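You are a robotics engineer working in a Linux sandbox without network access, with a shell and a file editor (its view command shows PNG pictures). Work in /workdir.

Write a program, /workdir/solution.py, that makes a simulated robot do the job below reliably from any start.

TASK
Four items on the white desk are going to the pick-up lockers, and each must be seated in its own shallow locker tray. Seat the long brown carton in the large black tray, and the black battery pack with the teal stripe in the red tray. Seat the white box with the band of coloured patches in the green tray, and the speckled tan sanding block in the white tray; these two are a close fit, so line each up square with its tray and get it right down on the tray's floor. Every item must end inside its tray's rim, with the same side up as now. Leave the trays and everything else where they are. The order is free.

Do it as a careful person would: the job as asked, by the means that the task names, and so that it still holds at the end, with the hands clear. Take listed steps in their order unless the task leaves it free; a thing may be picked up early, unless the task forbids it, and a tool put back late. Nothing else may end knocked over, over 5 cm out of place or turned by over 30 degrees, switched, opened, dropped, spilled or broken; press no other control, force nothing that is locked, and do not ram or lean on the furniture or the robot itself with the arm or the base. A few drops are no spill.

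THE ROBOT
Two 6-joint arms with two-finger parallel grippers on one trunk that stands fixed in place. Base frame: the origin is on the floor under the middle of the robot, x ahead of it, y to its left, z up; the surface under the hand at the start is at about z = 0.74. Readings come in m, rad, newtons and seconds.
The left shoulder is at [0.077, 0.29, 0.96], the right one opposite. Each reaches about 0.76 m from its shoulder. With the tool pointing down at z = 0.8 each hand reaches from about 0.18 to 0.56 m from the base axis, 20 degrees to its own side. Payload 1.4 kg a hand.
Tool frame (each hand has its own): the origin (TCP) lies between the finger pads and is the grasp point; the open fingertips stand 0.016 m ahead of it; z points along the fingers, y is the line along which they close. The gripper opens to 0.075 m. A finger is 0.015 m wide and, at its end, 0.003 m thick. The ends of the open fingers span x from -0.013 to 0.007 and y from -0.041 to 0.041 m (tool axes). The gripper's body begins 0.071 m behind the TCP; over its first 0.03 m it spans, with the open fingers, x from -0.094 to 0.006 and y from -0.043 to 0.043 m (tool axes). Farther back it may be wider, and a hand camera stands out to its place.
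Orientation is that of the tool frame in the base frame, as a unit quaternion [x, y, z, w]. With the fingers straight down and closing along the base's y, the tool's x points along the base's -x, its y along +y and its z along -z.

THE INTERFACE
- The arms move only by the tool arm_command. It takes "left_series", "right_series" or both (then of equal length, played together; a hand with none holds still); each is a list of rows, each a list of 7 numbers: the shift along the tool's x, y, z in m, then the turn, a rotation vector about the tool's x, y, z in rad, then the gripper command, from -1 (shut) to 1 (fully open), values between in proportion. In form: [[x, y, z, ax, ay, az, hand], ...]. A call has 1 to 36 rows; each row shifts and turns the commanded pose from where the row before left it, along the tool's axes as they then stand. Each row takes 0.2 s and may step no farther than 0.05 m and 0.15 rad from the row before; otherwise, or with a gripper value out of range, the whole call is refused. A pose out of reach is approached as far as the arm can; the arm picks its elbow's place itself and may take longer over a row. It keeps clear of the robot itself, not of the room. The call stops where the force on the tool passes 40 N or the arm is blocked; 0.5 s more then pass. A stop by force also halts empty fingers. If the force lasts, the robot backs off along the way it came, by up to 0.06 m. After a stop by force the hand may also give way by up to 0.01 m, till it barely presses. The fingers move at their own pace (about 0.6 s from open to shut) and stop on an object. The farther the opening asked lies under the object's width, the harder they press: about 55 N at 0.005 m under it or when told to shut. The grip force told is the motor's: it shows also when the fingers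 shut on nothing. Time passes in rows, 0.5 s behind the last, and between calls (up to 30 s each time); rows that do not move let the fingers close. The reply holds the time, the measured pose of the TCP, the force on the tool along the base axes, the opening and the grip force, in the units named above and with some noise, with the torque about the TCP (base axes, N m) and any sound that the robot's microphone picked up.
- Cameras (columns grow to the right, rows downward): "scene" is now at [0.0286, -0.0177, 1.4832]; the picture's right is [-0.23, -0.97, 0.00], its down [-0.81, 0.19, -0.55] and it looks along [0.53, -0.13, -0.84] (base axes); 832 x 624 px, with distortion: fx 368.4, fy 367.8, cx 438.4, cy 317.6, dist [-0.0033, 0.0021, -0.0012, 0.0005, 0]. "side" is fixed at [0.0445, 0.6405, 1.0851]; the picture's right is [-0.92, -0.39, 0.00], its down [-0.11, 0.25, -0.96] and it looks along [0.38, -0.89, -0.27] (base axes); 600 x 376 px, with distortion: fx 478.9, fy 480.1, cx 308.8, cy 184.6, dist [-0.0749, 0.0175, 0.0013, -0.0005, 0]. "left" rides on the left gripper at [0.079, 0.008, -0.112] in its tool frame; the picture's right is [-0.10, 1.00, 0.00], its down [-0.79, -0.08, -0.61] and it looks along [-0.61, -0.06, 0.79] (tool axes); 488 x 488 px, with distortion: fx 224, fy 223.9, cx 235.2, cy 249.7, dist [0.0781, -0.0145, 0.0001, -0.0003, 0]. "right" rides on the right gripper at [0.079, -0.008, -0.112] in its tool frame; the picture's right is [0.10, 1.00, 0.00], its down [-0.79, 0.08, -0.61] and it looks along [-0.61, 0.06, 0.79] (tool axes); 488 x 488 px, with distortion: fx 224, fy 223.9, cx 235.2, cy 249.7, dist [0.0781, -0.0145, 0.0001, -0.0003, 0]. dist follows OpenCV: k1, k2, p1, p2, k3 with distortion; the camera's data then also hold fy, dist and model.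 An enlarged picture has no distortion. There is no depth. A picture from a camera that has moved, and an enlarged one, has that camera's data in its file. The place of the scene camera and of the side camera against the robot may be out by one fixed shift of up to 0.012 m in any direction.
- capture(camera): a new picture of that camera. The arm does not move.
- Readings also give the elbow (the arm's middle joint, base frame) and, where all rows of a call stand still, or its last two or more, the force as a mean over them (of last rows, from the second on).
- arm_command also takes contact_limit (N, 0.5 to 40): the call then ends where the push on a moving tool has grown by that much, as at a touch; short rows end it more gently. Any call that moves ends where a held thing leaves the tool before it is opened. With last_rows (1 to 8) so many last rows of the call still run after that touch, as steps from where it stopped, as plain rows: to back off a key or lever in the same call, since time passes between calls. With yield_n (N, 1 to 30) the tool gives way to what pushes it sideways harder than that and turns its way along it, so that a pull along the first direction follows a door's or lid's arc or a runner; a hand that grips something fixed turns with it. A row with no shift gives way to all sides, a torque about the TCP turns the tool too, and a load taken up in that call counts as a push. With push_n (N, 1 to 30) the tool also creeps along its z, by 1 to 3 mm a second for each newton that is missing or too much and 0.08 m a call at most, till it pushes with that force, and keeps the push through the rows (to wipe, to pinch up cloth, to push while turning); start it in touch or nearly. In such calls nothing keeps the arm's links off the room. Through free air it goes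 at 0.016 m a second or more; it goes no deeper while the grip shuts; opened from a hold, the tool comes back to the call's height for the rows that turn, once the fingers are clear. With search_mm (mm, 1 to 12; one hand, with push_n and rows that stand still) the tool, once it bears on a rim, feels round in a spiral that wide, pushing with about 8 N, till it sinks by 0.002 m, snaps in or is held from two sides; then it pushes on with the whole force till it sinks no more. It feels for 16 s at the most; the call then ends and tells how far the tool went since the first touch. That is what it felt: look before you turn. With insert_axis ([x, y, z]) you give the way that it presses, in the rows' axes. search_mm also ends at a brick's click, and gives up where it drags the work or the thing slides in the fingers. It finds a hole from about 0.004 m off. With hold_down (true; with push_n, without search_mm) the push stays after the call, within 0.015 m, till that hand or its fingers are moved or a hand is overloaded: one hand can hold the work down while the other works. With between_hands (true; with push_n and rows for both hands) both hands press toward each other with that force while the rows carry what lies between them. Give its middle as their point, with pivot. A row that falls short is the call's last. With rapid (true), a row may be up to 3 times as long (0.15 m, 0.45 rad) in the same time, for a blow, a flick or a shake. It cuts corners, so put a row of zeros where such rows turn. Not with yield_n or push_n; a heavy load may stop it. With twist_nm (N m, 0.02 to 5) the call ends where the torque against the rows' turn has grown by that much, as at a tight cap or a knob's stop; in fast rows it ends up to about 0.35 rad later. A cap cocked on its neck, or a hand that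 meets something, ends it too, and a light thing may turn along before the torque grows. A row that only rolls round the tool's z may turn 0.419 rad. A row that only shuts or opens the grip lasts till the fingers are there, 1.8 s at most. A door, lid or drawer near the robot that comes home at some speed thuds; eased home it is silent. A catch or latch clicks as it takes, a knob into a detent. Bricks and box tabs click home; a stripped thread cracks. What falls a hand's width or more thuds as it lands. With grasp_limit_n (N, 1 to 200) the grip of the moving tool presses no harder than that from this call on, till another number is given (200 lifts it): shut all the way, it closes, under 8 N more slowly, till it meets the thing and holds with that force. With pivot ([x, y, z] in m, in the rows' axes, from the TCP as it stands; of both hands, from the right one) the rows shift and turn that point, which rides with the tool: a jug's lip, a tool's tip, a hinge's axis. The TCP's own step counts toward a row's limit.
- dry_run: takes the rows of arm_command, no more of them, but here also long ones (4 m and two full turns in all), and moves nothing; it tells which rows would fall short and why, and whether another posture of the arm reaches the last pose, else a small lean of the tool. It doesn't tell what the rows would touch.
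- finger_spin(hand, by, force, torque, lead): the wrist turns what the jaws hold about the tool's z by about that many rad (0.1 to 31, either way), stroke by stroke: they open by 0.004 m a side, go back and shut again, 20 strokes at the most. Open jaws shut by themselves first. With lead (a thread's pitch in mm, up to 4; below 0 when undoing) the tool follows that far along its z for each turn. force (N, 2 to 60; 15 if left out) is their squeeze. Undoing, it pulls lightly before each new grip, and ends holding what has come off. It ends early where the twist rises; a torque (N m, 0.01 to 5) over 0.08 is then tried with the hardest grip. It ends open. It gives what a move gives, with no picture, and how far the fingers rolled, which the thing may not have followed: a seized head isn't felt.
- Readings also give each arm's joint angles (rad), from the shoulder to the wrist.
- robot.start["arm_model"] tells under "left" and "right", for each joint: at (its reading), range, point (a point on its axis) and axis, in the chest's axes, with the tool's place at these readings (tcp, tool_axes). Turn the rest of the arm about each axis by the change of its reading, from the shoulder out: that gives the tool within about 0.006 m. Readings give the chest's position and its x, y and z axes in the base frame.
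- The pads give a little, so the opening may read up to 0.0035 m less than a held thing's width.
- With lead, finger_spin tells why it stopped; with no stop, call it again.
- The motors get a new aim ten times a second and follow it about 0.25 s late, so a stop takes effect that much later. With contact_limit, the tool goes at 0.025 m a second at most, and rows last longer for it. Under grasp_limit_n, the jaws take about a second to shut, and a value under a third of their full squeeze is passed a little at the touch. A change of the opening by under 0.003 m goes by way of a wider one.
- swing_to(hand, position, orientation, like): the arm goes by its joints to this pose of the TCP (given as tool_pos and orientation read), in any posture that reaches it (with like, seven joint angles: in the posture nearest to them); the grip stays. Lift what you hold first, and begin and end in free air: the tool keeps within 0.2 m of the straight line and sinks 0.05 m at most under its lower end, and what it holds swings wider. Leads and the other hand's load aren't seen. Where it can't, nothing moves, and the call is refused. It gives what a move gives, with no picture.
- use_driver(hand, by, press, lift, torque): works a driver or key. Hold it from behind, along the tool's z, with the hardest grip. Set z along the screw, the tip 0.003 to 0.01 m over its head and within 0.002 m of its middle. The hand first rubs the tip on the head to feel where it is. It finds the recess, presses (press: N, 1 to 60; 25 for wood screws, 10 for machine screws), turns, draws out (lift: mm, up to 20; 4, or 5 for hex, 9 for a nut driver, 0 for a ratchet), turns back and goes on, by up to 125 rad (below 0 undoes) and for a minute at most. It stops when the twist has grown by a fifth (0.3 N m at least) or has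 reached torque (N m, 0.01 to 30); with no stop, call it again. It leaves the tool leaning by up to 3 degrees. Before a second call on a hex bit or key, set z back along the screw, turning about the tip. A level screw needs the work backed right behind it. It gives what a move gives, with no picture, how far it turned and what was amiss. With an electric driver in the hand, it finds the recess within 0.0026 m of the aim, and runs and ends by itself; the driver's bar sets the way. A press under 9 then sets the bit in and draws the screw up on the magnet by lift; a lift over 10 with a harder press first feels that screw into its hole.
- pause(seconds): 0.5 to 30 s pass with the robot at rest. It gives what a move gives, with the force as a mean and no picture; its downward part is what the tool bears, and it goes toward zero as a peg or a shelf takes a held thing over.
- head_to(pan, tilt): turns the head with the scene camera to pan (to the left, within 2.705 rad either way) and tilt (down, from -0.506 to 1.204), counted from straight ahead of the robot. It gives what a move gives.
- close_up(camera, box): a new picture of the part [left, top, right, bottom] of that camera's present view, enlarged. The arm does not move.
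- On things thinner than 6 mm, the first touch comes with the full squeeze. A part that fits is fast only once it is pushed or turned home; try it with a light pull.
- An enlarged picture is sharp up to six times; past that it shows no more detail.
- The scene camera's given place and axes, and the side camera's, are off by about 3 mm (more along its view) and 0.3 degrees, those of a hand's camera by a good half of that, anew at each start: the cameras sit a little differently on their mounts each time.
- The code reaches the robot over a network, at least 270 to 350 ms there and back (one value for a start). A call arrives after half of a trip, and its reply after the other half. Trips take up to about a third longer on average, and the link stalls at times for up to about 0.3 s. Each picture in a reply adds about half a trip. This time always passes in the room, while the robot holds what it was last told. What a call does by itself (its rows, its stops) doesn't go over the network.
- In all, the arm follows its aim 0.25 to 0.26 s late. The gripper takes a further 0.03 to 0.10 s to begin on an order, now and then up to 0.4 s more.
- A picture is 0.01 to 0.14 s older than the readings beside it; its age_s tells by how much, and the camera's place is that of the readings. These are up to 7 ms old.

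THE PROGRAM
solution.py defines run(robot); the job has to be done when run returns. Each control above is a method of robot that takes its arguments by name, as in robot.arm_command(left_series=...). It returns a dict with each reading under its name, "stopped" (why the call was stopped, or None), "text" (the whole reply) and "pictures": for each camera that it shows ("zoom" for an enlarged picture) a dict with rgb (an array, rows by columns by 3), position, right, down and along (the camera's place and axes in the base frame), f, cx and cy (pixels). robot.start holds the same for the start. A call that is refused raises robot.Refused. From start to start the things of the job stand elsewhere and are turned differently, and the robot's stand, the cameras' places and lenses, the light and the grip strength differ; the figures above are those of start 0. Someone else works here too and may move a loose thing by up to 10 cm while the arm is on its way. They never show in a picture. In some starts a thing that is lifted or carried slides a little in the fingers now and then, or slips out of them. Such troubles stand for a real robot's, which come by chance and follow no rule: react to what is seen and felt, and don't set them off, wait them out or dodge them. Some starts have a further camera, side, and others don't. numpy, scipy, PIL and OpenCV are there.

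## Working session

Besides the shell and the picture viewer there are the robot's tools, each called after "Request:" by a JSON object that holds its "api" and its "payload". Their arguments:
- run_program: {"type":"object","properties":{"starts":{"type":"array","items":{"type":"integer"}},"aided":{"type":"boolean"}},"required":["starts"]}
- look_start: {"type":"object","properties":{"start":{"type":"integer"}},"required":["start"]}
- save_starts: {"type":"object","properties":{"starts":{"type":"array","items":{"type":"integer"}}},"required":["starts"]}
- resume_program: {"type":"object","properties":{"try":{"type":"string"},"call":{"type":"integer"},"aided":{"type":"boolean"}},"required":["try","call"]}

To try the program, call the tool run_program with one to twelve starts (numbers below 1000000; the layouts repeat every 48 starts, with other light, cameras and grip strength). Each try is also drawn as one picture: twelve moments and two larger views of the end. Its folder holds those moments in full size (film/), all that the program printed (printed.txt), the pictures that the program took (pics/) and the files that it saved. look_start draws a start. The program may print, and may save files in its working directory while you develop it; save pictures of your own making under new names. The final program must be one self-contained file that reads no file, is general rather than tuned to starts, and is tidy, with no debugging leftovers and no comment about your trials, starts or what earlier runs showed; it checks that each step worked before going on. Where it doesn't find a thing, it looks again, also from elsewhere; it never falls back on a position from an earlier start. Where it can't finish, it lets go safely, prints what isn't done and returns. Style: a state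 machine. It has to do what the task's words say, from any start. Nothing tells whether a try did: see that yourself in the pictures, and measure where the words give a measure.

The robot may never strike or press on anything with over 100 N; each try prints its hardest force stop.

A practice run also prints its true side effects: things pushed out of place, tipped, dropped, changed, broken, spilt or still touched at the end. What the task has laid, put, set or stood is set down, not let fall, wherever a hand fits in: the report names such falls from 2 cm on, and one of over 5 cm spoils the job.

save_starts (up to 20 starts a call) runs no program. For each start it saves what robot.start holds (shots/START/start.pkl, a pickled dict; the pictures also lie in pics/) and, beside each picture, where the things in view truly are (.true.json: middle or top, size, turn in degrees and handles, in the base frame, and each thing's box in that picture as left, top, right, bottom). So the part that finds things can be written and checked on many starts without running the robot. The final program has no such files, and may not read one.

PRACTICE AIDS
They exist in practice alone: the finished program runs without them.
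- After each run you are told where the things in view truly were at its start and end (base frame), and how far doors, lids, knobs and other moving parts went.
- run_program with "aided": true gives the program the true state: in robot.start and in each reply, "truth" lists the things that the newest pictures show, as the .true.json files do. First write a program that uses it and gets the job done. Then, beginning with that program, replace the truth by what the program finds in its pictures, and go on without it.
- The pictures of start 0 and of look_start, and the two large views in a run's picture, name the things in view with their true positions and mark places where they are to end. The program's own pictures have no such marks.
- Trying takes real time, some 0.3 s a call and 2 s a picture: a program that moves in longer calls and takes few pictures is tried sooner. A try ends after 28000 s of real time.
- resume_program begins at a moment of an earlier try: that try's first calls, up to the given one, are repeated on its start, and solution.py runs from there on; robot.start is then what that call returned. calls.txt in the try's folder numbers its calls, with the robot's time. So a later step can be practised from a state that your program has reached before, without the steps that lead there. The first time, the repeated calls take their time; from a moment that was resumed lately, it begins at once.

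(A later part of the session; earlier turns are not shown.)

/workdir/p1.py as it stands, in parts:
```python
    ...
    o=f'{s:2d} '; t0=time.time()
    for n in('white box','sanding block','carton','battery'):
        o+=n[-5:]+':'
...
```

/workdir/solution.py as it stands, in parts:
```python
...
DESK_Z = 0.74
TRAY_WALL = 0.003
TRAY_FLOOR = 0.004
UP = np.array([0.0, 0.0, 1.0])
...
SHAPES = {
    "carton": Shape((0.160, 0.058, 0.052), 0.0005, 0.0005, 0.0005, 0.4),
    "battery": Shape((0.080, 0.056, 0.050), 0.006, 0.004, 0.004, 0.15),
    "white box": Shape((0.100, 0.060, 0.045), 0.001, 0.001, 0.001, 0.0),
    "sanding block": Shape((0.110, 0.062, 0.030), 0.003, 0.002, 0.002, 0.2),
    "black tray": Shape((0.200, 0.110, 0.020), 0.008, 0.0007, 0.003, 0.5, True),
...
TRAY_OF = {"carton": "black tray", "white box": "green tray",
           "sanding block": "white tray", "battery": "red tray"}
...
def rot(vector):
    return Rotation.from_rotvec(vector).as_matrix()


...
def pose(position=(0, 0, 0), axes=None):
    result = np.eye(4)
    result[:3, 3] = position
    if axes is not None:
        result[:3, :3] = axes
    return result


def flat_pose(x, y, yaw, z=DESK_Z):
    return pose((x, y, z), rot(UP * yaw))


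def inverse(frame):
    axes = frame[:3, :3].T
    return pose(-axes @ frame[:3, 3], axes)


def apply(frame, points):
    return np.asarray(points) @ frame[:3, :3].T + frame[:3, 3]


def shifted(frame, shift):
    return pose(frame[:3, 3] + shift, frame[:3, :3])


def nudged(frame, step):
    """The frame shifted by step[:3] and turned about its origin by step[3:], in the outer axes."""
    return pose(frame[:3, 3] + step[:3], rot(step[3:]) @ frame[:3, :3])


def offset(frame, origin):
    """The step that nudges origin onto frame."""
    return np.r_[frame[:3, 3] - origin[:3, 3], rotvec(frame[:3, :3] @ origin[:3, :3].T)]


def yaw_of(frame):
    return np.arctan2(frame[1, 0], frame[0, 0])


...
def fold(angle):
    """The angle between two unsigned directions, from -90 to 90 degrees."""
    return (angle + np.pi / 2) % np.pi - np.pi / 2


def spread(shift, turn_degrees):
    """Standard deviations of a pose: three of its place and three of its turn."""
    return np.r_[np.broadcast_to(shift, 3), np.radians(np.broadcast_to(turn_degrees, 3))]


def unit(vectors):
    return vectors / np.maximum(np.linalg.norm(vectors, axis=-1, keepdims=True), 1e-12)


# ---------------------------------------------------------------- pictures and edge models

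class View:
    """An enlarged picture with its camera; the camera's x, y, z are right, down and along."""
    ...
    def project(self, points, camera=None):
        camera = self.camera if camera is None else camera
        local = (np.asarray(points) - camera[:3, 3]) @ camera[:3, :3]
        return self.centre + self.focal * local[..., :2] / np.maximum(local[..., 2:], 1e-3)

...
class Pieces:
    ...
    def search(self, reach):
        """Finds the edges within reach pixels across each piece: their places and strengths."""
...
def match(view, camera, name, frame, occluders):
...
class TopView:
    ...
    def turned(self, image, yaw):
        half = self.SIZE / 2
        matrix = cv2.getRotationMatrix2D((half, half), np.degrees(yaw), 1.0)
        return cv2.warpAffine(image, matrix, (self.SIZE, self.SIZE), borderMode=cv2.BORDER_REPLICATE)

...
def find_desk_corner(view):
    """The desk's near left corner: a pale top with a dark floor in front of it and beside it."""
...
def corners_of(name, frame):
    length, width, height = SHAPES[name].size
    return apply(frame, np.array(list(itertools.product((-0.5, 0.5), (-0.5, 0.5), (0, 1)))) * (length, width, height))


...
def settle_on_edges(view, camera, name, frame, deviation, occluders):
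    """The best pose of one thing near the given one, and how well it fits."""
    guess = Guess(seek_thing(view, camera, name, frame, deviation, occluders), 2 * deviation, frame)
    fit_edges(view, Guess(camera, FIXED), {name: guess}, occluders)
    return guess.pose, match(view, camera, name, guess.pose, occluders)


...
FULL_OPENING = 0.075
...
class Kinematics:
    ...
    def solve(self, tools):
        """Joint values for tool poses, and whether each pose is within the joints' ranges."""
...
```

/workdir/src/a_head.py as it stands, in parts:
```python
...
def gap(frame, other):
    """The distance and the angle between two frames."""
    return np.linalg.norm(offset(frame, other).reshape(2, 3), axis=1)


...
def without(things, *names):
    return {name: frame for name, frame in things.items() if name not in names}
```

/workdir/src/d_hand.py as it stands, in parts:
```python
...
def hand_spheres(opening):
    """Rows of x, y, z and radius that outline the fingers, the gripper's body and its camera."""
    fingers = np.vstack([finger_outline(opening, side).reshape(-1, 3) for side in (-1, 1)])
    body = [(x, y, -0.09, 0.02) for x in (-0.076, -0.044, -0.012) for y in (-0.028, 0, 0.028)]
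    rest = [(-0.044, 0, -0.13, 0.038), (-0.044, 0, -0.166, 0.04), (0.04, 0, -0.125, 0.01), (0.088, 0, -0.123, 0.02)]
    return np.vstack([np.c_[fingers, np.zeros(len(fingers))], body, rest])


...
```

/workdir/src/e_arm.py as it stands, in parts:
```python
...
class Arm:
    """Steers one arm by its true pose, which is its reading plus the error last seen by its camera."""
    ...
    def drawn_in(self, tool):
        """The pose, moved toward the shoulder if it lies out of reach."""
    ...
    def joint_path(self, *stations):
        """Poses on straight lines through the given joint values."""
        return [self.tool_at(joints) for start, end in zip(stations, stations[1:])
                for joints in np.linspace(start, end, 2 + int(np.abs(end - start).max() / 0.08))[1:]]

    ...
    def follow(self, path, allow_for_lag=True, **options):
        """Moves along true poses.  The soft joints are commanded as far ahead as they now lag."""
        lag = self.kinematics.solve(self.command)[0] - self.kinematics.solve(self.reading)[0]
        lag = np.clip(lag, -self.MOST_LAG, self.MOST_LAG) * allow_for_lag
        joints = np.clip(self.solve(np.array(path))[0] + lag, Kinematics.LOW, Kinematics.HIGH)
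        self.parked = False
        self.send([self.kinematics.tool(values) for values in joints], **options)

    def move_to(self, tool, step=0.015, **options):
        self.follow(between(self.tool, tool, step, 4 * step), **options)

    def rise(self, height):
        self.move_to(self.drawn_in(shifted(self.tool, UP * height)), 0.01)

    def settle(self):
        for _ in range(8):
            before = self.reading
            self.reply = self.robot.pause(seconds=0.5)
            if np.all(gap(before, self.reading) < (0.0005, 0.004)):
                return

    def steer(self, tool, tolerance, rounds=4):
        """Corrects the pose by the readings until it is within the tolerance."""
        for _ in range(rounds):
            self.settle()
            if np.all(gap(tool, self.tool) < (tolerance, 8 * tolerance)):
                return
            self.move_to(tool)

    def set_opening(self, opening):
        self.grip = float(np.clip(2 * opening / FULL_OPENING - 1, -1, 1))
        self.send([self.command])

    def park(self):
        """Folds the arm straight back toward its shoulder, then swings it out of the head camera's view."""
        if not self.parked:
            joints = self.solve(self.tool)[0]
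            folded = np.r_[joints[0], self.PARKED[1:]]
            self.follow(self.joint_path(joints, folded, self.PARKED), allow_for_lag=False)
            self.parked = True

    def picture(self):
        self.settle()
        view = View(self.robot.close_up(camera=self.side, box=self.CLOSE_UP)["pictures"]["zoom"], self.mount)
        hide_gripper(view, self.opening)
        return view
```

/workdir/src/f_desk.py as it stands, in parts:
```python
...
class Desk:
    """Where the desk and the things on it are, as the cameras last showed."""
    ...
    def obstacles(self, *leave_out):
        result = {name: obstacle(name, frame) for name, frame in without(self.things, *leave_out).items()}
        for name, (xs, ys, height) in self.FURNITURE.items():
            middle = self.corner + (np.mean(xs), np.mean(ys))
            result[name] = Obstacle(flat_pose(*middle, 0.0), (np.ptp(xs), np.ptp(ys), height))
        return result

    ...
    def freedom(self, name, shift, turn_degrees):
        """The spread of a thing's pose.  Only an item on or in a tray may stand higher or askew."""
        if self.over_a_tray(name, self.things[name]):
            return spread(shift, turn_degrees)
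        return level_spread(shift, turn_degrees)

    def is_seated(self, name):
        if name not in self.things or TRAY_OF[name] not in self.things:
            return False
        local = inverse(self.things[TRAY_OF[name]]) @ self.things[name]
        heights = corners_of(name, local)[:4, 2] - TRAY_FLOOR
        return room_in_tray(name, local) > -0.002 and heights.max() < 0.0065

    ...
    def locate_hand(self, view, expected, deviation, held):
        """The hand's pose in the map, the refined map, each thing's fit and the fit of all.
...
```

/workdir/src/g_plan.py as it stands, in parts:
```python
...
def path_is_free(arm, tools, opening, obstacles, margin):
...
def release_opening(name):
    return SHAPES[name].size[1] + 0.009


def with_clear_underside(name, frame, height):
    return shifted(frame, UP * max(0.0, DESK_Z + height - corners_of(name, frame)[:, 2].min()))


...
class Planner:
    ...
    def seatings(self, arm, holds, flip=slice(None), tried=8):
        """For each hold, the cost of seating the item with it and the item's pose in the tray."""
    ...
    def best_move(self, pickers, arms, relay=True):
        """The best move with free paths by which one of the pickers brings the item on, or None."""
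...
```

```bash
cd /workdir && cat > src/h_job.py <<'EOF'


# ---------------------------------------------------------------- the job

def squared(hold):
    """The tool's pose in an item's frame once the closing fingers have centred and squared the item."""
    across = hold[:3, 1]
    turn = np.cross(across, (0, np.sign(across[1]), 0))
    return pose(hold[:3, 3] * (1, 0, 1), rot(unit(turn) * np.arcsin(np.linalg.norm(turn))) @ hold[:3, :3])


def tipped(name, frame, degrees):
    """An item's pose with its far end raised about the near lower edge."""
    edge = pose((-SHAPES[name].size[0] / 2, 0, 0))
    return frame @ edge @ turned(pitch=-degrees) @ inverse(edge)


class Job:
    """The state machine.  Each state returns the next one, or None at the end."""
    ORDER = ("white box", "sanding block", "carton", "battery")
    HEAD_VIEWS = ((0.0, 1.02), (0.12, 1.12), (-0.15, 0.95))
    DESK_OUTLINE = ((0.19, -0.38, DESK_Z), (0.19, 0.28, DESK_Z), (0.8, 0.0, DESK_Z + 0.05))
    MOST_TRIES = 8
    MOST_STATES = 400

    def __init__(self, robot):
        self.robot = robot
        self.arms = [Arm(robot, side) for side in ("left", "right")]
        self.desk = Desk()
        self.seated, self.relayed, self.hard_to_see = set(), set(), set()
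        self.tries = Counter()
        self.head = None
        self.move = None
        self.hold = None          # the tool's pose in the frame of the item that it grips
        self.origin = None        # where that item was picked up
        self.goal = None          # where it is to stand, in the frame of self.base or of the map
        self.base = None
        self.halts = 0

    def run(self):
        state = self.survey
        for _ in range(self.MOST_STATES):
            try:
                state = state()
            except (Halted, self.robot.Refused):
                state = self.recover
            if state is None:
                break
        self.finish()

    # ------------------------------------------------------------ seeing

    def head_view(self, angles):
        if angles != self.head:
            self.robot.head_to(pan=angles[0], tilt=angles[1])
            whole = View(self.robot.capture(camera="scene")["pictures"]["scene"])
            pixels = np.clip(whole.project(self.DESK_OUTLINE), 0, whole.rgb.shape[1::-1])
            self.head, self.head_box = angles, [int(value) for value in (*pixels.min(axis=0), *pixels.max(axis=0))]
        return View(self.robot.close_up(camera="scene", box=self.head_box)["pictures"]["zoom"])

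    def unseen(self):
        return [name for name in SHAPES if name not in self.desk.things]

    def look(self, arm, focus=None):
        """Updates the arm's error, the hold and the map from a hand picture.  Returns the names of the things
        that are not where the map has them.  focus is a thing that is sought anew near its place."""
        view, desk, held = arm.picture(), self.desk, {}
        if self.hold is not None:
            held[self.move.name] = self.item_in_hand(view)
            self.hold = inverse(held[self.move.name])
        reading = view.camera @ inverse(arm.mount)
        way = (0.3, 1.0) if arm.last_seen is None else gap(reading, arm.last_seen)
        deviation = spread(min(0.008, 0.0015 + 0.025 * way[0]), min(2.5, 0.4 + 5 * way[0] + way[1]))
        tool, things, fits, quality = desk.locate_hand(view, nudged(reading, arm.error), deviation, held)
        if quality > 0.33:
            arm.error, arm.last_seen = offset(tool, reading), reading
            desk.things.update(things)
        tool = nudged(reading, arm.error)
        desk.things.update({name: tool @ frame for name, frame in held.items()})
        if focus in fits:
            frame, fit = settle_on_edges(view, tool, focus, desk.things[focus], desk.freedom(focus, 0.005, 3),
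                                         without(desk.things, focus))
            if fit.edges > max(0.45, fits[focus].edges + 0.04) and fit.count > 12:
                desk.things[focus], fits[focus] = frame, fit
        return {name for name, fit in fits.items() if fit.count > (8 if name == focus else 25)
                and fit.score < 0.7 * Desk.LEAST_SCORE[name]} - self.hard_to_see

    def item_in_hand(self, view):
        """The gripped item's pose in the tool's axes; it may have slid or turned between the fingers."""
        expected = inverse(self.hold)
        for deviation in (spread((0.003, 0.0015, 0.003), (1.5, 3, 1.5)), spread((0.01, 0.002, 0.01), (2, 10, 2))):
            frame, fit = settle_on_edges(view, pose(), self.move.name, expected, deviation, {})
            if fit.edges > 0.45:
                return frame
        return expected

    def destination(self):
        return self.goal if self.base is None else self.desk.things[self.base] @ self.goal

    def still_held(self):
        return abs(self.move.arm.opening - SHAPES[self.move.name].size[1]) < 0.007

    # ------------------------------------------------------------ states

    def survey(self):
        """Maps the desk from the head camera, with the arms out of its view."""
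        for arm in self.arms:
            arm.park()
        before, sought = dict(self.desk.things), list(SHAPES)
        for angles in self.HEAD_VIEWS:
            view = self.head_view(angles)
            if self.desk.corner is None:
                self.desk.corner = find_desk_corner(view)
            if self.desk.corner is not None:
                self.desk.search(view, sought)
                sought = self.unseen()
            if not sought:
                break
        unmoved = {name for name, frame in self.desk.things.items()
                   if name in before and np.all(gap(frame, before[name]) < (0.012, 0.12))}
        self.seated = {name for name in self.seated if {name, TRAY_OF[name]} <= unmoved}
        self.hard_to_see &= unmoved
        if self.desk.corner is None:
            return None
        return self.search_by_hand if sought and self.tries["search"] < 3 else self.choose

    def search_by_hand(self):
        """Looks for what the head camera doesn't show, with each hand's camera from above the desk."""
        self.tries["search"] += 1
        for arm, across in zip(self.arms, (0.13, 0.33)):
            place = np.r_[self.desk.corner + (0.2, -across), DESK_Z + 0.14]
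            path = Planner(self.desk, self.ORDER[0]).approach(arm, shifted(turned(pitch=-20) @ STRAIGHT_DOWN, place))
            if path and self.unseen():
                arm.follow(path, allow_for_lag=False)
                self.look(arm)
                view = arm.picture()
                view.camera = arm.tool @ arm.mount
                self.desk.search(view, self.unseen())
                arm.park()
        return self.choose

    def choose(self):
        for name in sorted(self.ORDER, key=lambda item: self.tries[item] // 3):
            known = name in self.desk.things and TRAY_OF[name] in self.desk.things
            if known and name not in self.seated and self.tries[name] < self.MOST_TRIES:
                self.move = Planner(self.desk, name).best_move(self.arms, self.arms, name not in self.relayed)
                if self.move is not None:
                    self.tries[name] += 1
                    self.halts = 0
                    return self.approach
        return None

    def doubt(self, names):
        """Has the head camera check on things; those that it finds unmoved are merely hard to see by hand."""
        self.hard_to_see |= names
        return self.withdraw

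    def approach(self):
        """Hovers over the item, finds it with the hand's camera and plans anew for the arm's true pose."""
        name, arm = self.move.name, self.move.arm
        planner = Planner(self.desk, name)
        arm.follow(planner.approach(arm, self.desk.things[name] @ self.move.pick), allow_for_lag=False)
        missing = self.look(arm, name)
        if missing:
            return self.doubt(missing)
        if self.desk.is_seated(name):
            self.seated.add(name)
            return self.withdraw
        move = planner.best_move([arm], self.arms, name not in self.relayed)
        if move is None:
            return self.withdraw
        self.move = move
        hover = arm.drawn_in(shifted(self.desk.things[name] @ move.pick, UP * HOVER))
        path = arm.joint_path(arm.solve(arm.tool)[0], arm.solve(hover)[0])
        if not path_is_free(arm, path, FULL_OPENING, self.desk.obstacles(), 0.01):
            arm.park()
            path = planner.approach(arm, self.desk.things[name] @ move.pick)
        arm.follow(path)
        return self.descend

    def descend(self):
        """Goes down round the item, with a look just over its top and one between the fingers."""
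        name, arm, pick = self.move.name, self.move.arm, self.move.pick
        tips = apply(pick, hand_spheres(FULL_OPENING)[:, :3])[:, 2].min()
        for height in (SHAPES[name].size[2] - tips + 0.014, 0.0):
            arm.move_to(arm.drawn_in(shifted(self.desk.things[name] @ pick, UP * height)), 0.007)
            arm.steer(arm.drawn_in(shifted(self.desk.things[name] @ pick, UP * height)), 0.003, 2)
            missing = self.look(arm, name)
            if missing:
                return self.doubt(missing)
            arm.steer(arm.drawn_in(shifted(self.desk.things[name] @ pick, UP * height)), 0.002, 3)
        return self.grasp

    def grasp(self):
        name, arm = self.move.name, self.move.arm
        item = self.desk.things[name]
        if (item[:3, 0] @ arm.tool[:3, 0]) > 0:
            item = item @ END_FOR_END
        hold = squared(inverse(item) @ arm.tool)
        arm.set_opening(0.0)
        arm.settle()
        if not self.still_held():
            return self.withdraw
        self.hold, self.origin = hold, item
        return self.lift

    def lift(self):
        self.move.arm.rise(0.022)
        self.look(self.move.arm)
        self.base, self.goal = (TRAY_OF[self.move.name], None) if self.move.spot is None else (None, self.move.spot)
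        return self.carry if self.still_held() else self.recover

    def carry(self):
        """Takes the item low over the desk to above where it is to stand."""
        name, arm = self.move.name, self.move.arm
        planner = Planner(self.desk, name)
        for goal in self.goals(planner):
            path = planner.carry(arm, self.hold, arm.tool @ inverse(self.hold), goal)
            if path:
                self.goal = goal if self.base is None else inverse(self.desk.things[self.base]) @ goal
                arm.move_to(path[0], 0.01)
                arm.steer(path[0], 0.005, 2)
                arm.follow(path[1:])
                return self.align
        return self.put_back

    def goals(self, planner):
        """Where the item may be set down with the present hold, the best first."""
        if self.base is None:
            return [self.goal]
        options = [planner.seatings(self.move.arm, self.hold[None], slice(flip, None, 2), 60) for flip in (0, 1)]
        return [items[0] for costs, items in sorted(options, key=lambda option: option[0][0]) if np.isfinite(costs[0])]

    def align(self):
        """Lines the item up just over the rim, by pictures that show both."""
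        name, arm = self.move.name, self.move.arm
        height = 0.012 + (0.0 if self.base is None else SHAPES[self.base].size[2])
        for attempt in range(4):
            missing = self.look(arm, self.base)
            if not self.still_held():
                return self.recover
            if self.base in missing:
                self.hard_to_see.add(self.base)
                return self.put_back
            if self.base is not None:
                same_way = [goal for goal in self.goals(Planner(self.desk, name))
                            if goal[:3, 0] @ self.destination()[:3, 0] > 0]
                if not same_way:
                    return self.put_back
                self.goal = inverse(self.desk.things[self.base]) @ same_way[0]
            tool = arm.drawn_in(with_clear_underside(name, self.destination(), height) @ self.hold)
            if attempt > 0 and np.all(gap(tool, arm.tool) < (0.003, 0.025)):
                break
            arm.move_to(tool, 0.007)
            arm.steer(tool, 0.0015)
        close_fit = self.base is not None and SHAPES[self.base].size[0] - SHAPES[name].size[0] < 0.014
        return self.tuck_in if close_fit else self.lower

    def tuck_in(self):
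        """For an item nearly as long as its tray: its near end goes in first and is brought up to the
        near wall, so that all the play is left for the far end."""
        name, arm = self.move.name, self.move.arm
        play = (SHAPES[self.base].size[0] - SHAPES[name].size[0]) / 2 - TRAY_WALL

        def slanted(from_wall, height):
            return tipped(name, self.destination() @ pose((from_wall - play, 0, height)), 7) @ self.hold

        arm.move_to(slanted(0.007, 0.02), 0.005)
        arm.move_to(slanted(0.007, 0.004), 0.004)
        arm.steer(slanted(0.007, 0.004), 0.002, 2)
        for _ in range(3):
            self.look(arm)
            if np.all(np.abs(inverse(slanted(0.001, 0.004) @ inverse(self.hold)) @ self.desk.things[name])[:3, 3]
                      < (0.0012, 0.003, 0.003)):
                break
            arm.move_to(slanted(0.001, 0.004), 0.003)
            arm.steer(slanted(0.001, 0.004), 0.001, 3)
        self.goal = self.goal @ pose((0.001 - play, 0, 0))
        return self.lower

    def lower(self):
        """Sets the item down, and lets go only once a picture shows that it is down."""
        name, arm = self.move.name, self.move.arm
        arm.move_to(shifted(self.destination(), -UP * 0.001) @ self.hold, 0.004)
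        for attempt in range(3):
            self.look(arm)
            if not self.still_held():
                return self.recover
            excess = (corners_of(name, self.desk.things[name]) - corners_of(name, self.destination()))[:4, 2]
            if excess.min() < 0.0015 and excess.max() < 0.006:
                return self.release
            if attempt < 2:
                arm.move_to(shifted(arm.tool, -UP * np.clip(excess.mean() + 0.001, 0.002, 0.005)), 0.003)
        self.halts += 1
        if self.halts > 2 or self.base is None:
            return self.release
        arm.rise(0.025)
        return self.align

    def release(self):
        name, arm = self.move.name, self.move.arm
        arm.set_opening(release_opening(name))
        self.hold = None
        if self.base is None and self.goal is self.move.spot:
            self.relayed.add(name)
        frame = self.desk.things[name]
        self.desk.things[name] = flat_pose(*frame[:2, 3], yaw_of(frame), DESK_Z + TRAY_FLOOR * (self.base is not None))
        arm.settle()
        arm.rise(HOVER)
        return self.inspect

    def inspect(self):
        name, arm = self.move.name, self.move.arm
        arm.set_opening(FULL_OPENING)
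        if name not in self.look(arm, name) and self.desk.is_seated(name):
            self.seated.add(name)
        return self.survey

    def put_back(self):
        """Returns the item to where it stood, so that the desk can be surveyed anew."""
        name, arm = self.move.name, self.move.arm
        self.base, self.goal = None, self.origin
        path = Planner(self.desk, name).carry(arm, self.hold, arm.tool @ inverse(self.hold), self.origin)
        if path is None:
            return self.set_down_here
        arm.move_to(path[0], 0.01)
        arm.follow(path[1:])
        return self.align

    def set_down_here(self):
        """The last resort: lowers the item until something bears it, and lets go."""
        name, arm = self.move.name, self.move.arm
        drop = corners_of(name, arm.tool @ inverse(self.hold))[:, 2].min() - DESK_Z
        try:
            arm.move_to(shifted(arm.tool, -UP * drop), 0.004, contact_limit=12)
        except Halted:
            pass
        arm.set_opening(release_opening(name))
        self.hold = None
        return self.withdraw

    def withdraw(self):
        arm = self.move.arm
        arm.set_opening(FULL_OPENING)
        arm.rise(max(0.01, DESK_Z + 0.03 + HOVER - arm.tool[2, 3]))
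        return self.survey

    def recover(self):
        """After a move that ended early, or a lost item."""
        self.halts += 1
        if self.move is None:
            return self.survey if self.halts < 6 else None
        self.move.arm.settle()
        if self.hold is not None and self.still_held():
            return self.put_back if self.halts < 3 else self.set_down_here
        self.hold = None
        return self.withdraw if self.halts < 8 else None

    def finish(self):
        try:
            if self.hold is not None:
                self.set_down_here()
                self.withdraw()
            for arm in self.arms:
                arm.park()
        except (Halted, self.robot.Refused) as reason:
            print(f"The arms could not be parked: {reason}")
        for name in self.ORDER:
            if name not in self.seated:
                print(f"Not done: the {name} is not seated in the {TRAY_OF[name]}.")
        if len(self.seated) == len(self.ORDER):
            print("All four items are seated.")


def run(robot):
    Job(robot).run()
EOF
cat > src/z_dev.py <<'EOF'


# ---- development hooks (not part of the final program)
import pickle, time, traceback
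np.set_printoptions(precision=1, suppress=True, linewidth=200)
NAMES={'small carton':'carton','battery pack':'battery','box of colour swatches':'white box','sanding block':'sanding block','scrap tray':'black tray','reject tray':'red tray','pass tray':'green tray','bearing tray':'white tray'}
_OUT=open('out.txt','w'); _LOG=[]; _S={'t':0,'calls':0,'truth':None,'pic':None}
def _P(*a): print(*a,file=_OUT); _OUT.flush()
def _fmt(e): return f'{e[:3]*1000}mm {np.degrees(e[3:])}d'
class _Spy:
    def __init__(s,r): s._r=r; s.start=r.start; s.Refused=r.Refused
    def __getattr__(s,n):
        f=getattr(s._r,n)
        def g(**k):
            try: r=f(**k)
            except s._r.Refused as e: _P('   REFUSED',n,e); raise
            _S['calls']+=1; _S['t']=r.get('t',_S['t'])
            if r.get('stopped'): _P('   STOPPED',_S['calls'],r['stopped'],r['text'][:300])
            for key in r:
                if 'reach' in key or 'short' in key or 'sound' in key or 'heard' in key: _P('   KEY',_S['calls'],key,r[key])
            if n=='close_up': _S['pic']=r['pictures']['zoom']; _S['truth']=r.get('truth')
            return r
        return g
def _state(name):
    f=getattr(Job,name)
    def g(self):
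        _P(f'[{_S["calls"]} t={_S["t"]:.0f}] {name}',self.move.name if self.move and name not in('survey','choose') else '')
        t0=time.process_time(); r=f(self); m=self.move
        if name in('choose','approach') and m is not None and r is not None and r.__name__ in('approach','descend'):
            z=m.hold[:3,2]; sk=np.degrees(min(gap(m.pick,m.hold)[1],gap(END_FOR_END@m.pick,m.hold)[1]))
            _P(f'   plan {m.name} {m.arm.side} lean {np.degrees(np.arctan2(z[0],-z[2])):.0f} along {m.hold[0,3]*1000:.0f} z {m.hold[2,3]*1000:.0f} skew {sk:.0f} spare {m.arm.solve(self.desk.things[m.name]@m.pick)[1]*1000:.0f} cost {m.cost:.1f}','' if m.spot is None else f'relay {m.spot[:2,3]*1000}')
        if name=='grasp': _P('   width',m.arm.opening,m.arm.reply[m.arm.side+'_grip_force'])
        if name=='survey': _P('   seated',sorted(self.seated),'unseen',self.unseen(),'hard',self.hard_to_see)
        return r
    g.__name__=name; setattr(Job,name,g)
for _n in 'survey search_by_hand choose approach descend grasp lift carry align tuck_in lower release inspect put_back set_down_here withdraw recover'.split(): _state(_n)
_locate=Desk.locate_hand
def _locate_spy(self,view,expected,deviation,held):
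    r=_locate(self,view,expected,deviation,held); _S['fits']=r[2]; _S['q']=r[3]; return r
Desk.locate_hand=_locate_spy
_look=Job.look
def _look_spy(self,arm,focus=None):
    before=dict(things=dict(self.desk.things),error=arm.error.copy(),hold=self.hold,last_seen=arm.last_seen,hard=set(self.hard_to_see))
    r=_look(self,arm,focus); n=self.move.name if self.move else None
    _LOG.append(dict(kind='look',call=_S['calls'],side=arm.side,pic=_S['pic'],truth=_S['truth'],before=before,things=dict(self.desk.things),error=arm.error.copy(),hold=self.hold,name=n,focus=focus,mount=arm.mount,opening=arm.opening,corner=self.desk.corner,reading=arm.reading))
    s=f'   look#{len(_LOG)-1} q={_S["q"]:.2f} err {_fmt(arm.error)} '+' '.join(f'{k[:2]}{k[-2:]}:{f.score:.2f}/{f.count:.0f}' for k,f in _S['fits'].items() if f.count>8)
    if r: s+=f' MISSING {r}'
    _P(s)
    s=f'      lag {offset(arm.command,arm.reading)[:3]*1000} F {arm.reply[arm.side+"_wrist_force"]} w {arm.opening}'
    if self.hold is not None: s+=f' hold {self.hold[:3,3]*1000} d {_fmt(offset(self.hold,before["hold"]))}'
    if n in self.desk.things and TRAY_OF[n] in self.desk.things:
        loc=inverse(self.desk.things[TRAY_OF[n]])@self.desk.things[n]
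        if np.linalg.norm(loc[:2,3])<0.04:
            s+=f' | in tray {loc[:3,3]*1000} yaw {np.degrees(fold(yaw_of(loc))):.1f} h {(corners_of(n,loc)[:4,2]-TRAY_FLOOR)*1000}'
            T={NAMES.get(t['name']):t for t in _S['truth'] or [] if 'centre' in t}
            if n in T and TRAY_OF[n] in T:
                tr=self.desk.things[TRAY_OF[n]]; c=np.array(T[n]['centre'])-T[TRAY_OF[n]]['centre']; c[2]=T[n]['centre'][2]-DESK_Z
                mine=apply(loc,UP*SHAPES[n].size[2]/2); s+=f' true-mine {(tr[:3,:3].T@c-mine)*1000}'
    _P(s); return r
Job.look=_look_spy
_search=Desk.search
def _search_spy(self,view,names):
    before=dict(self.things); _search(self,view,names)
    _LOG.append(dict(kind='search',call=_S['calls'],pic=_S['pic'],truth=_S['truth'],before=before,things=dict(self.things),corner=self.corner,names=list(names),camera=view.camera,mount=view.mount))
    _P(f'   search#{len(_LOG)-1}',' '.join(f'{k[:2]}{k[-2:]}:{match(view,view.camera,k,f,self.things).score:.2f}'+(f'(MOVED {gap(f,before[k])[0]*1000:.0f})' if k in before and gap(f,before[k])[0]>0.008 else '') for k,f in self.things.items()))
Desk.search=_search_spy
def run(robot):
    try: Job(_Spy(robot)).run()
    except Exception: _P(traceback.format_exc()); print(traceback.format_exc()[-900:])
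    finally:
        _P('END calls',_S['calls'],'t',_S['t'],'cpu',time.process_time()); pickle.dump(_LOG,open('log.pkl','wb'))
EOF
cat > build.sh <<'EOF'
#!/bin/bash
cd /workdir
if [ "$1" = final ]; then cat src/[a-y]_*.py > solution.py; else cat src/[a-z]_*.py > solution.py; fi
python -c "import ast;ast.parse(open('solution.py').read())" && wc -l solution.py
EOF
chmod +x build.sh; ./build.sh
```

```text
1578 solution.py
```

Request:
{"api": "run_program", "payload": {"starts": [0], "aided": true}}

```text
start 0: the program ran to its end; ended at 2106 s after 1356 calls; force stops 0; side effects: carton broken; picture: runs/006_start0/film.png
truly, at the start (base frame, m): small carton middle [0.398, -0.114, 0.766], turned 172.0 degrees; scrap tray top [0.372, -0.279, 0.744], turned -177.0 degrees; box of colour swatches middle [0.46, -0.005, 0.762], turned 0.0 degrees; pass tray top [0.32, -0.005, 0.744], turned 0.0 degrees; sanding block middle [0.497, 0.089, 0.755], turned -19.0 degrees; bearing tray top [0.32, 0.095, 0.744], turned 0.0 degrees; battery pack middle [0.627, 0.047, 0.765], turned -83.0 degrees; reject tray top [0.575, -0.229, 0.744], turned 163.0 degrees; scrap tray middle [0.372, -0.279, 0.75], turned -177.0 degrees; bearing tray middle [0.32, 0.095, 0.748], turned 0.0 degrees; printed feather ornament middle [0.417, 0.277, 0.804], turned -30.0 degrees; pass tray middle [0.32, -0.005, 0.748], turned 0.0 degrees; reject tray middle [0.575, -0.229, 0.748], turned 163.0 degrees; hair spray can cap middle [0.435, 0.45, 0.963], turned -82.0 degrees; computer mouse middle [0.465, 0.35, 0.763], turned -65.0 degrees; hair spray can middle [0.435, 0.45, 0.855], turned -82.0 degrees
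truly, at the end (base frame, m): small carton middle [0.398, -0.113, 0.766], turned 171.0 degrees; scrap tray top [0.372, -0.279, 0.744], turned -177.0 degrees; box of colour swatches middle [0.32, -0.002, 0.766], turned 0.0 degrees; pass tray top [0.32, -0.005, 0.744], turned 0.0 degrees; sanding block middle [0.516, 0.086, 0.755], turned -19.0 degrees; bearing tray top [0.306, 0.099, 0.744], turned 2.0 degrees; battery pack middle [0.575, -0.228, 0.769], turned -103.0 degrees; reject tray top [0.575, -0.229, 0.744], turned 163.0 degrees; hair spray can cap middle [0.435, 0.45, 0.963], turned -82.0 degrees; printed feather ornament middle [0.417, 0.277, 0.804], turned -30.0 degrees; hair spray can middle [0.435, 0.45, 0.855], turned -82.0 degrees; left tent flap middle [0.311, -0.627, 1.138], turned to 0.0 degrees (shut 0.0, open 88.0); scrap tray middle [0.372, -0.279, 0.75], turned -177.0 degrees; bearing tray middle [0.306, 0.099, 0.748], turned 2.0 degrees; computer mouse middle [0.465, 0.35, 0.763], turned -65.0 degrees; padded mailer middle [0.511, 0.528, 0.843], turned -38.0 degrees
truly, parts that move: left tent flap turns from 0 (shut) to 88 (open) degrees: 0 at the start, 0 to 0 on the way, 0 at the end; table lamp switch turns from -19 (shut) to 19 (open) degrees: 19 at the start, 19 to 19 on the way, 19 at the end; left tent hem turns from 0 (shut) to 88 (open) degrees: 0 at the start, 0 to 0 on the way, 0 at the end
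Not done: the white box is not seated in the green tray.
Not done: the sanding block is not seated in the white tray.
Not done: the carton is not seated in the black tray.
```

```bash
cd /workdir && head -110 runs/006_start0/out.txt | cut -c1-230
```

```text
[0 t=0] survey 
   search#0 gray:0.62 reay:0.64 blay:0.46 caon:0.77 bary:0.78 sack:0.62 whay:0.67 whox:0.74
   seated [] unseen [] hard set()
[5 t=12] choose 
   plan white box right lean 20 along -9 z 34 skew 0 spare 82 cost 3.2 
[5 t=12] approach white box
   look#1 q=0.64 err [-8.2 -0.8  0.8]mm [ 1.2 -0.8 -0.6]d gray:0.74/23 reay:0.60/59 caon:0.65/43 bary:0.74/53 sack:0.53/54 whay:0.64/21 whox:0.70/62
      lag [ 2.2  0.7 -2.5] F [-3.0, -2.0, 0.4] w 0.075
   plan white box right lean 20 along -9 z 34 skew 0 spare 71 cost 3.2 
[10 t=28] descend white box
   look#2 q=0.49 err [-8.  -1.  -0.1]mm [ 1.5 -0.9 -0.5]d gray:0.73/23 reay:0.50/33 caon:0.65/38 bary:0.69/34 sack:0.54/43 whay:0.64/11 whox:0.17/62 MISSING {'white box'}
      lag [-1.3 -2.5 -5. ] F [0.8, -0.7, 1.1] w 0.075
[17 t=37] withdraw white box
[19 t=40] survey 
   search#3 gray:0.61 reay:0.63 blay:0.44 caon:0.78 bary:0.75 sack:0.63 whay:0.67 whox:0.81(MOVED 100)
   seated [] unseen [] hard set()
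[21 t=47] choose 
   plan white box right lean 35 along -9 z 34 skew 0 spare 65 cost 3.8 
[21 t=47] approach white box
   look#4 q=0.67 err [-7.  -0.7  1.6]mm [ 1.3 -0.6 -0.2]d reay:0.58/30 bary:0.73/80 sack:0.54/24 whox:0.74/62
      lag [ 3.9 -1.  -2.1] F [-5.2, -2.4, 0.1] w 0.075
   plan white box right lean 35 along -9 z 34 skew 0 spare 68 cost 3.8 
[25 t=63] descend white box
   look#5 q=0.66 err [-6.6 -1.   1. ]mm [ 1.3 -0.6 -0.3]d reay:0.45/18 caon:0.63/10 bary:0.75/49 sack:0.62/19 whox:0.72/62
      lag [-1.  -3.3 -6.9] F [0.9, 0.3, 1.9] w 0.075
   look#6 q=0.68 err [-6.9 -1.2  0.6]mm [ 1.2 -0.4 -0.5]d caon:0.66/10 sack:0.68/18 whox:0.80/46
      lag [-0.1 -1.3 -5.8] F [-1.3, -0.4, 1.8] w 0.075
[37 t=80] grasp white box
   width 0.058 55.2
[39 t=83] lift white box
   look#7 q=0.58 err [-6.8 -1.6  0.4]mm [ 1.1 -0.3 -0.5]d reay:0.46/11 caon:0.65/11 bary:0.77/11 sack:0.67/18
      lag [ 4.6  1.9 13.9] F [0.6, 0.1, -3.5] w 0.058 hold [-10.1   0.4  34. ] d [-1.2  0.4  0.8]mm [ 0.3  0.4 -0.1]d
[42 t=86] carry white box
   KEY 49 right hand out of reach, approached as far as the arm can row 14 (row 14: the arm would meet the robot's body; short by 0.003 m and 0.0 rad)
[49 t=98] recover white box
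[50 t=99] put_back white box
[52 t=104] align white box
   look#8 q=0.64 err [-6.9 -1.2  0.9]mm [ 1.3 -0.5 -0.1]d reay:0.58/11 bary:0.77/26 sack:0.66/20
      lag [ 2.2 -1.7 -9.5] F [-5.6, -2.7, -1.3] w 0.058 hold [-10.1   0.2  37.9] d [ 0.  -0.2  3.8]mm [-0.  -0.6  0.3]d
   look#9 q=0.59 err [-6.3 -0.9  0.7]mm [ 1.1 -0.3 -0.2]d bary:0.73/17 sack:0.65/18
      lag [ 4.7 -1.6 -9. ] F [-5.1, -2.9, 0.2] w 0.058 hold [-10.1   0.5  38. ] d [-0.1  0.4  0.1]mm [-0.2  0.   0.4]d
[60 t=113] lower white box
   look#10 q=0.62 err [-6.7 -0.8  0.6]mm [ 1.3 -0.5 -0.4]d bary:0.70/15 sack:0.72/18
      lag [  0.5  -3.2 -12.9] F [0.5, -0.4, 0.0] w 0.058 hold [-10.    0.3  37.9] d [ 0.1 -0.2 -0.1]mm [ 0.4 -0.  -0.4]d
   look#11 q=0.61 err [-6.9 -1.   0.6]mm [ 1.3 -0.6 -0.4]d bary:0.69/15 sack:0.69/18
      lag [  1.   -2.9 -13.6] F [1.3, 1.2, 1.1] w 0.058 hold [-10.    0.4  37.9] d [ 0.   0.1 -0. ]mm [-0.1 -0.   0.1]d
[66 t=120] release white box
[69 t=126] inspect white box
   look#12 q=0.69 err [-6.7 -1.1  0.8]mm [ 1.3 -0.5 -0.3]d reay:0.62/18 bary:0.73/79 sack:0.53/20 whox:0.76/62
      lag [ 1.5 -1.5 -1.3] F [2.2, 1.4, -1.9] w 0.075
[72 t=128] survey 
   search#13 gray:0.62 reay:0.64 blay:0.45 caon:0.78 bary:0.75 sack:0.64 whay:0.66 whox:0.78
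   seated [] unseen [] hard set()
[74 t=136] choose 
   plan white box right lean 35 along -9 z 34 skew 0 spare 66 cost 3.8 
[74 t=136] approach white box
   look#14 q=0.64 err [-7.1 -0.3  1.8]mm [ 1.3 -0.6 -0.3]d reay:0.60/27 bary:0.72/84 sack:0.33/24 whox:0.71/62
      lag [  3.8  -0.1 -13.3] F [-5.9, -2.0, -0.8] w 0.075
   plan white box right lean 35 along -9 z 34 skew 0 spare 66 cost 3.8 
[78 t=150] descend white box
   look#15 q=0.69 err [-6.6 -1.1  0.7]mm [ 1.4 -0.7 -0.3]d reay:0.54/14 bary:0.76/45 sack:0.65/18 whox:0.74/62
      lag [ -2.4  -1.9 -15. ] F [-0.5, 1.1, 1.5] w 0.075
   look#16 q=0.71 err [-6.6 -2.4  0.8]mm [ 1.3 -0.4 -0.4]d bary:0.69/11 sack:0.70/17 whox:0.81/45
      lag [ -5.7  -3.1 -17.4] F [-1.6, 0.1, 1.0] w 0.075
[98 t=176] grasp white box
   width 0.058 55.0
[100 t=179] lift white box
   look#17 q=0.55 err [-6.7 -2.1 -0. ]mm [ 1.1 -0.5 -0.4]d reay:0.38/8 caon:0.65/10 bary:0.63/9 sack:0.69/18
      lag [1.2 1.2 2.5] F [1.6, 0.3, -3.8] w 0.058 hold [-10.7   0.3  31.7] d [-1.6  0.3 -0.7]mm [ 0.3  0.3 -0.1]d
[103 t=182] carry white box
   KEY 109 right hand out of reach, approached as far as the arm can row 14 (row 14: the arm would meet the robot's body; short by 0.003 m and 0.0 rad)
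[109 t=193] recover white box
[110 t=195] put_back white box
[112 t=199] align white box
   look#18 q=0.62 err [-7.1 -1.2  1. ]mm [ 1.4 -0.5 -0.1]d reay:0.49/9 bary:0.74/26 sack:0.66/20
      lag [ 2.2 -0.6 -9.9] F [-5.1, -2.7, -0.5] w 0.058 hold [-10.6   0.3  40.7] d [0.2 0.  9. ]mm [ 0.1 -2.1  0.5]d
   look#19 q=0.63 err [-6.5 -2.2  0.5]mm [ 1.4 -0.5 -0.3]d bary:0.72/23 sack:0.70/18
      lag [ 1.8 -2.2 -7.6] F [-4.0, -2.1, -0.7] w 0.058 hold [-10.4   0.6  40.7] d [ 0.2  0.3 -0.1]mm [-0.  -0.   0.2]d
[126 t=216] lower white box
   look#20 q=0.63 err [-6.3 -2.7  0.8]mm [ 1.3 -0.7 -0.5]d bary:0.72/17 sack:0.71/18
      lag [  0.   -1.8 -12.7] F [-0.6, -0.2, 0.4] w 0.058 hold [-10.4   0.4  40.6] d [-0.  -0.1 -0. ]mm [ 0.4 -0.  -0.3]d
   look#21 q=0.60 err [-6.4 -2.7  0.6]mm [ 1.3 -0.7 -0.4]d bary:0.68/15 sack:0.72/17
      lag [  0.1  -2.  -13.2] F [-2.0, -1.0, -0.3] w 0.058 hold [-10.4   0.4  40.6] d [ 0.  0. -0.]mm [-0.  0.  0.]d
[132 t=222] release white box
[135 t=228] inspect white box
   look#22 q=0.68 err [-6.  -2.4  0.8]mm [ 1.3 -0.5 -0.4]d reay:0.55/21 bary:0.74/80 sack:0.55/19 whox:0.76/62
      lag [ 0.4 -0.2 -1.5] F [1.1, -0.1, -2.1] w 0.075
[138 t=231] survey 
   search#23 gray:0.62 reay:0.64 blay:0.44 caon:0.78 bary:0.75 sack:0.64 whay:0.67 whox:0.77
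   seated [] unseen [] hard set()
[140 t=238] choose 
   plan sanding block left lean 20 along 0 z 32 skew 0 spare 92 cost 2.5 
[140 t=238] approach sanding block
   look#24 q=0.68 err [-6.3 11.4 -3.4]mm [ 1.6  4.2 -0.1]d reay:0.69/29 caon:0.73/9 bary:0.76/86 sack:0.60/55 whox:0.67/44
      lag [ 2.  -1.2 -2.7] F [-4.5, 2.8, -0.2] w 0.075
   plan sanding block left lean 20 along 0 z 32 skew 0 spare 101 cost 2.4 
[144 t=252] descend sanding block
   look#25 q=0.67 err [-6.5 13.1 -5. ]mm [ 1.8  4.1 -0.3]d reay:0.43/11 bary:0.79/61 sack:0.66/55 whox:0.62/28
      lag [-0.3  0.1 -4.6] F [-2.7, 1.6, 1.4] w 0.075
   look#26 q=0.65 err [-6.5 13.4 -5.1]mm [ 1.8  4.1 -0.2]d bary:0.83/13 sack:0.56/48 whox:0.68/16
      lag [-1.9  0.8 -5.4] F [-1.5, 0.9, 1.3] w 0.075
[164 t=277] grasp sanding block
   width 0.061 55.1
[166 t=280] lift sanding block
   look#27 q=0.62 err [-7.2 13.3 -5.6]mm [ 1.9  4.4 -0.4]d reay:0.57/10 bary:0.78/14 whox:0.73/13
      lag [ 6.  -3.5 13.1] F [0.9, 0.0, -2.7] w 0.061 hold [-0.9  1.5 31.1] d [-0.   1.5 -0.1]mm [ 0.3 -0.2  0.4]d
[169 t=283] carry sanding block
[173 t=291] align sanding block
   look#28 q=0.67 err [-4.7 15.3 -7.8]mm [ 2.8  3.3 -0.2]d gray:0.58/70 caon:0.83/23 bary:0.83/10 whay:0.76/41
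      lag [ 2.3 -2.3  4.3] F [2.8, -1.8, -1.5] w 0.061 hold [-0.2  1.7 30.2] d [ 0.7  0.2 -1. ]mm [-0.3 -0.8  0. ]d | in tray [ 3.7  0.6 37.8] yaw -0.0 h [33.3 33.9 33.7 34.3] true-mine [-0.6  0.6  1.2]
```

```bash
cd /workdir && sed -n 111,165p runs/006_start0/out.txt | cut -c1-230; echo ....; grep -n "KEY\|STOPPED\|width\|plan\|MISSING\|END" runs/006_start0/out.txt | cut -c1-170 | sed -n '16,200p' | awk -F: '{print}' | grep -v "plan " | head -60
```

```text
[175 t=292] put_back sanding block
[177 t=297] align sanding block
   look#29 q=0.65 err [-7.7 10.1 -5.6]mm [ 1.9  4.2 -0.1]d reay:0.64/43 bary:0.70/24 whox:0.72/33
      lag [ 2.   0.4 -2.2] F [-4.9, 2.4, -1.7] w 0.061 hold [ 0.   1.7 35.1] d [0.3 0.  4.9]mm [-0.3  2.3 -0.7]d
   look#30 q=0.66 err [-6.8  9.9 -5.8]mm [ 1.6  4.2 -0.1]d reay:0.57/19 bary:0.77/34 whox:0.73/21
      lag [ 1.8  0.6 -1.7] F [-4.2, 1.8, 0.4] w 0.061 hold [-0.1  1.8 35.4] d [-0.1  0.1  0.3]mm [0.9 0.1 0.7]d
   look#31 q=0.68 err [-6.1 11.4 -5.5]mm [1.5 4.3 0.1]d reay:0.56/16 bary:0.81/33 whox:0.72/21
      lag [ 1.5 -0.2 -0.9] F [-5.1, 1.3, 0.6] w 0.061 hold [-0.   1.7 35.3] d [ 0.1 -0.1 -0.1]mm [-0.3 -0.  -0.2]d
[187 t=308] lower sanding block
   look#32 q=0.65 err [-6.3 12.5 -5.7]mm [1.6 4.4 0.2]d reay:0.47/12 bary:0.80/22 whox:0.73/21
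      lag [-1.5 -0.6 -5. ] F [0.8, 0.7, 1.2] w 0.061 hold [-0.1  1.7 35.3] d [-0.1 -0.   0. ]mm [0.2 0.  0. ]d
   look#33 q=0.67 err [-6.6 12.9 -5.2]mm [1.6 4.4 0.1]d reay:0.54/10 bary:0.81/20 whox:0.74/21
      lag [-2.  -0.1 -6.4] F [0.9, 0.2, 2.2] w 0.061 hold [-0.1  1.6 35.3] d [-0. -0. -0.]mm [-0.1 -0.  -0.1]d
[193 t=315] release sanding block
[196 t=321] inspect sanding block
   look#34 q=0.68 err [-6.4 11.6 -4.5]mm [1.9 4.6 0. ]d reay:0.66/27 bary:0.77/86 sack:0.59/55 whox:0.70/43
      lag [ 2.5 -1.7  9.1] F [0.0, 0.4, -1.9] w 0.075
[199 t=324] survey 
   search#35 gray:0.62 reay:0.63 blay:0.44 caon:0.78 bary:0.78 sack:0.63 whay:0.67 whox:0.77
   seated [] unseen [] hard set()
[201 t=331] choose 
   plan sanding block left lean 15 along 0 z 32 skew 0 spare 79 cost 2.4 
[201 t=331] approach sanding block
   look#36 q=0.69 err [-5.6 11.6 -3.3]mm [ 1.7  4.5 -0.1]d reay:0.65/35 bary:0.78/87 sack:0.62/55 whox:0.69/50
      lag [ 2.2 -1.3 -3.2] F [-4.9, 3.9, -0.7] w 0.075
   plan sanding block left lean 15 along 0 z 32 skew 0 spare 80 cost 2.4 
[206 t=345] descend sanding block
   look#37 q=0.67 err [-6.7 12.2 -4.2]mm [ 1.7  4.2 -0.2]d bary:0.77/49 sack:0.66/55 whox:0.65/23
      lag [ 2.7 -1.7  1.9] F [-3.9, 2.2, -0.9] w 0.075
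   look#38 q=0.64 err [-6.7 12.6 -4.1]mm [2.2 3.9 0. ]d bary:0.80/10 sack:0.56/50 whox:0.79/14
      lag [-1.8  0.8 -6.1] F [0.2, 0.3, 1.4] w 0.075
[224 t=368] grasp sanding block
   width 0.061 54.9
[226 t=371] lift sanding block
   look#39 q=0.63 err [-7.6 12.5 -5.1]mm [ 1.6  4.  -0.1]d bary:0.74/14 whox:0.74/14
      lag [ 5.8 -3.5 13.5] F [0.8, 0.5, -2.3] w 0.061 hold [-0.8  1.7 32.5] d [ 0.1  1.7 -0.5]mm [ 0.1 -0.4 -0.1]d
[229 t=374] carry sanding block
[232 t=381] align sanding block
   look#40 q=0.66 err [-4.8 15.  -6.1]mm [ 2.4  3.5 -0.3]d gray:0.58/71 caon:0.80/20 whay:0.81/43
      lag [ 2.3 -2.1  3.9] F [2.6, -1.4, -0.6] w 0.061 hold [-0.5  1.6 31.8] d [ 0.3 -0.1 -0.7]mm [-0.1 -0.5  0.2]d | in tray [ 6.   0.2 39.8] yaw 0.1 h [35.4 36.  35.6 36.2] true-mine [-1.  -0.1  1.2]
   look#41 q=0.62 err [-4.9 14.7 -6. ]mm [ 2.5  3.5 -0.4]d gray:0.56/69 caon:0.79/16 whay:0.64/39
      lag [ 2.1 -1.8  0.9] F [-0.9, 0.9, 0.2] w 0.061 hold [-0.7  1.4 32.1] d [-0.2 -0.2  0.3]mm [ 0.3  0.3 -0.1]d | in tray [-0.2 -0.4 27. ] yaw 0.0 h [23.  22.6 23.5 23.1] true-mine [-0.7  0.3  2. ]
[244 t=394] tuck_in sanding block
   look#42 q=0.62 err [-4.8 16.1 -5.2]mm [ 3.4  3.7 -0.5]d gray:0.56/60 caon:0.84/14 whay:0.70/40
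      lag [ 1.   0.6 -0.3] F [0.9, 0.2, 0.8] w 0.061 hold [-0.2  1.3 30.5] d [ 0.5 -0.1 -1.7]mm [ 0.5 -1.7  0.5]d | in tray [ 3.   1.7 15.3] yaw -0.4 h [ 5.9  6.2 16.4 16.7] true-mine [ 1.4 -0.6 -2.2]
   look#43 q=0.62 err [-4.2 16.4 -5.8]mm [ 3.5  3.5 -0.4]d gray:0.54/61 caon:0.81/16 whay:0.69/46
      lag [-10.2   2.   -4.1] F [2.2, -1.5, 2.0] w 0.061 hold [ 1.1  1.5 32. ] d [1.3 0.2 1.5]mm [-0.4  2.4 -0.1]d | in tray [ 3.2  0.3 13.5] yaw -0.1 h [-0.2  0.4 18.6 19.2] true-mine [ 1.4 -1.2 -0.3]
   look#44 q=0.56 err [-2.9 14.7 -5.2]mm [ 3.4  4.2 -1. ]d gray:0.46/61 caon:0.82/14 whay:0.66/49
      lag [-5.5 -0.6 -1.6] F [-2.1, 1.4, -0.5] w 0.061 hold [ 0.9  1.6 31.9] d [-0.2  0.1 -0. ]mm [-0.7 -0.1 -0.1]d | in tray [-0.2 -1.8 15.1] yaw 0.0 h [ 5.2  5.5 16.8 17.1] true-mine [ 0.8 -1.2 -1. ]
[273 t=431] lower sanding block
   look#45 q=0.59 err [-4.5 14.8 -3.2]mm [ 3.3  4.1 -1. ]d gray:0.55/56 caon:0.80/12 whay:0.66/50
      lag [-5.8  0.8 -2.1] F [-3.2, 1.3, 0.5] w 0.061 hold [ 1.2  1.5 32. ] d [ 0.3 -0.2  0.1]mm [-0.1  0.2 -0.2]d | in tray [ 0.1 -2.2 10.1] yaw 0.1 h [4.5 4.4 7.8 7.8] true-mine [ 2.3 -1.8 -1.1]
   look#46 q=0.60 err [-4.7 14.8 -3.1]mm [ 3.3  4.1 -1. ]d gray:0.56/52 caon:0.82/10 whay:0.66/50
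      lag [-5.9  0.6 -4. ] F [-0.4, 1.0, 2.3] w 0.061 hold [-0.2  1.6 32. ] d [-1.4  0.1 -0. ]mm [ 0.1 -0.8  0.2]d | in tray [ 1.  -2.2  7. ] yaw -0.0 h [2.3 2.2 3.9 3.8] true-mine [ 1.2 -0.9 -1. ]
   look#47 q=0.59 err [-4.7 14.8 -2.7]mm [ 3.3  4.1 -1. ]d gray:0.53/52 caon:0.83/10 whay:0.66/51
....
143:   width 0.061 54.9
175:   KEY 299 left hand out of reach, approached as far as the arm can row 1 (row 1: the arm would meet the robot's body; short by 0.007 m and 0.017 rad)
209:   width 0.061 54.9
247:   KEY 408 heard crack
248:   width 0.0497 48.8
265:   width 0.049 52.5
282:   width 0.0486 53.5
299:   width 0.0568 54.9
363:   width 0.058 55.4
404:   width 0.061 54.6
436:   KEY 761 left hand out of reach, approached as far as the arm can row 1 (row 1: the arm would meet the robot's body; short by 0.004 m and 0.017 rad)
500:   width 0.061 55.0
537:   width 0.061 55.1
575:   width 0.0484 54.9
594:   width 0.0483 55.3
613:   width 0.0482 55.2
632:   width 0.061 54.6
649:   KEY 1159 left hand out of reach, approached as far as the arm can row 1 (row 1: the arm would meet the robot's body; short by 0.006 m and 0.0 rad)
696:   width 0.061 54.2
733:   width 0.0482 54.5
752:   width 0.0482 55.4
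760:END calls 1356 t 2104.2 cpu 156.931325986
```

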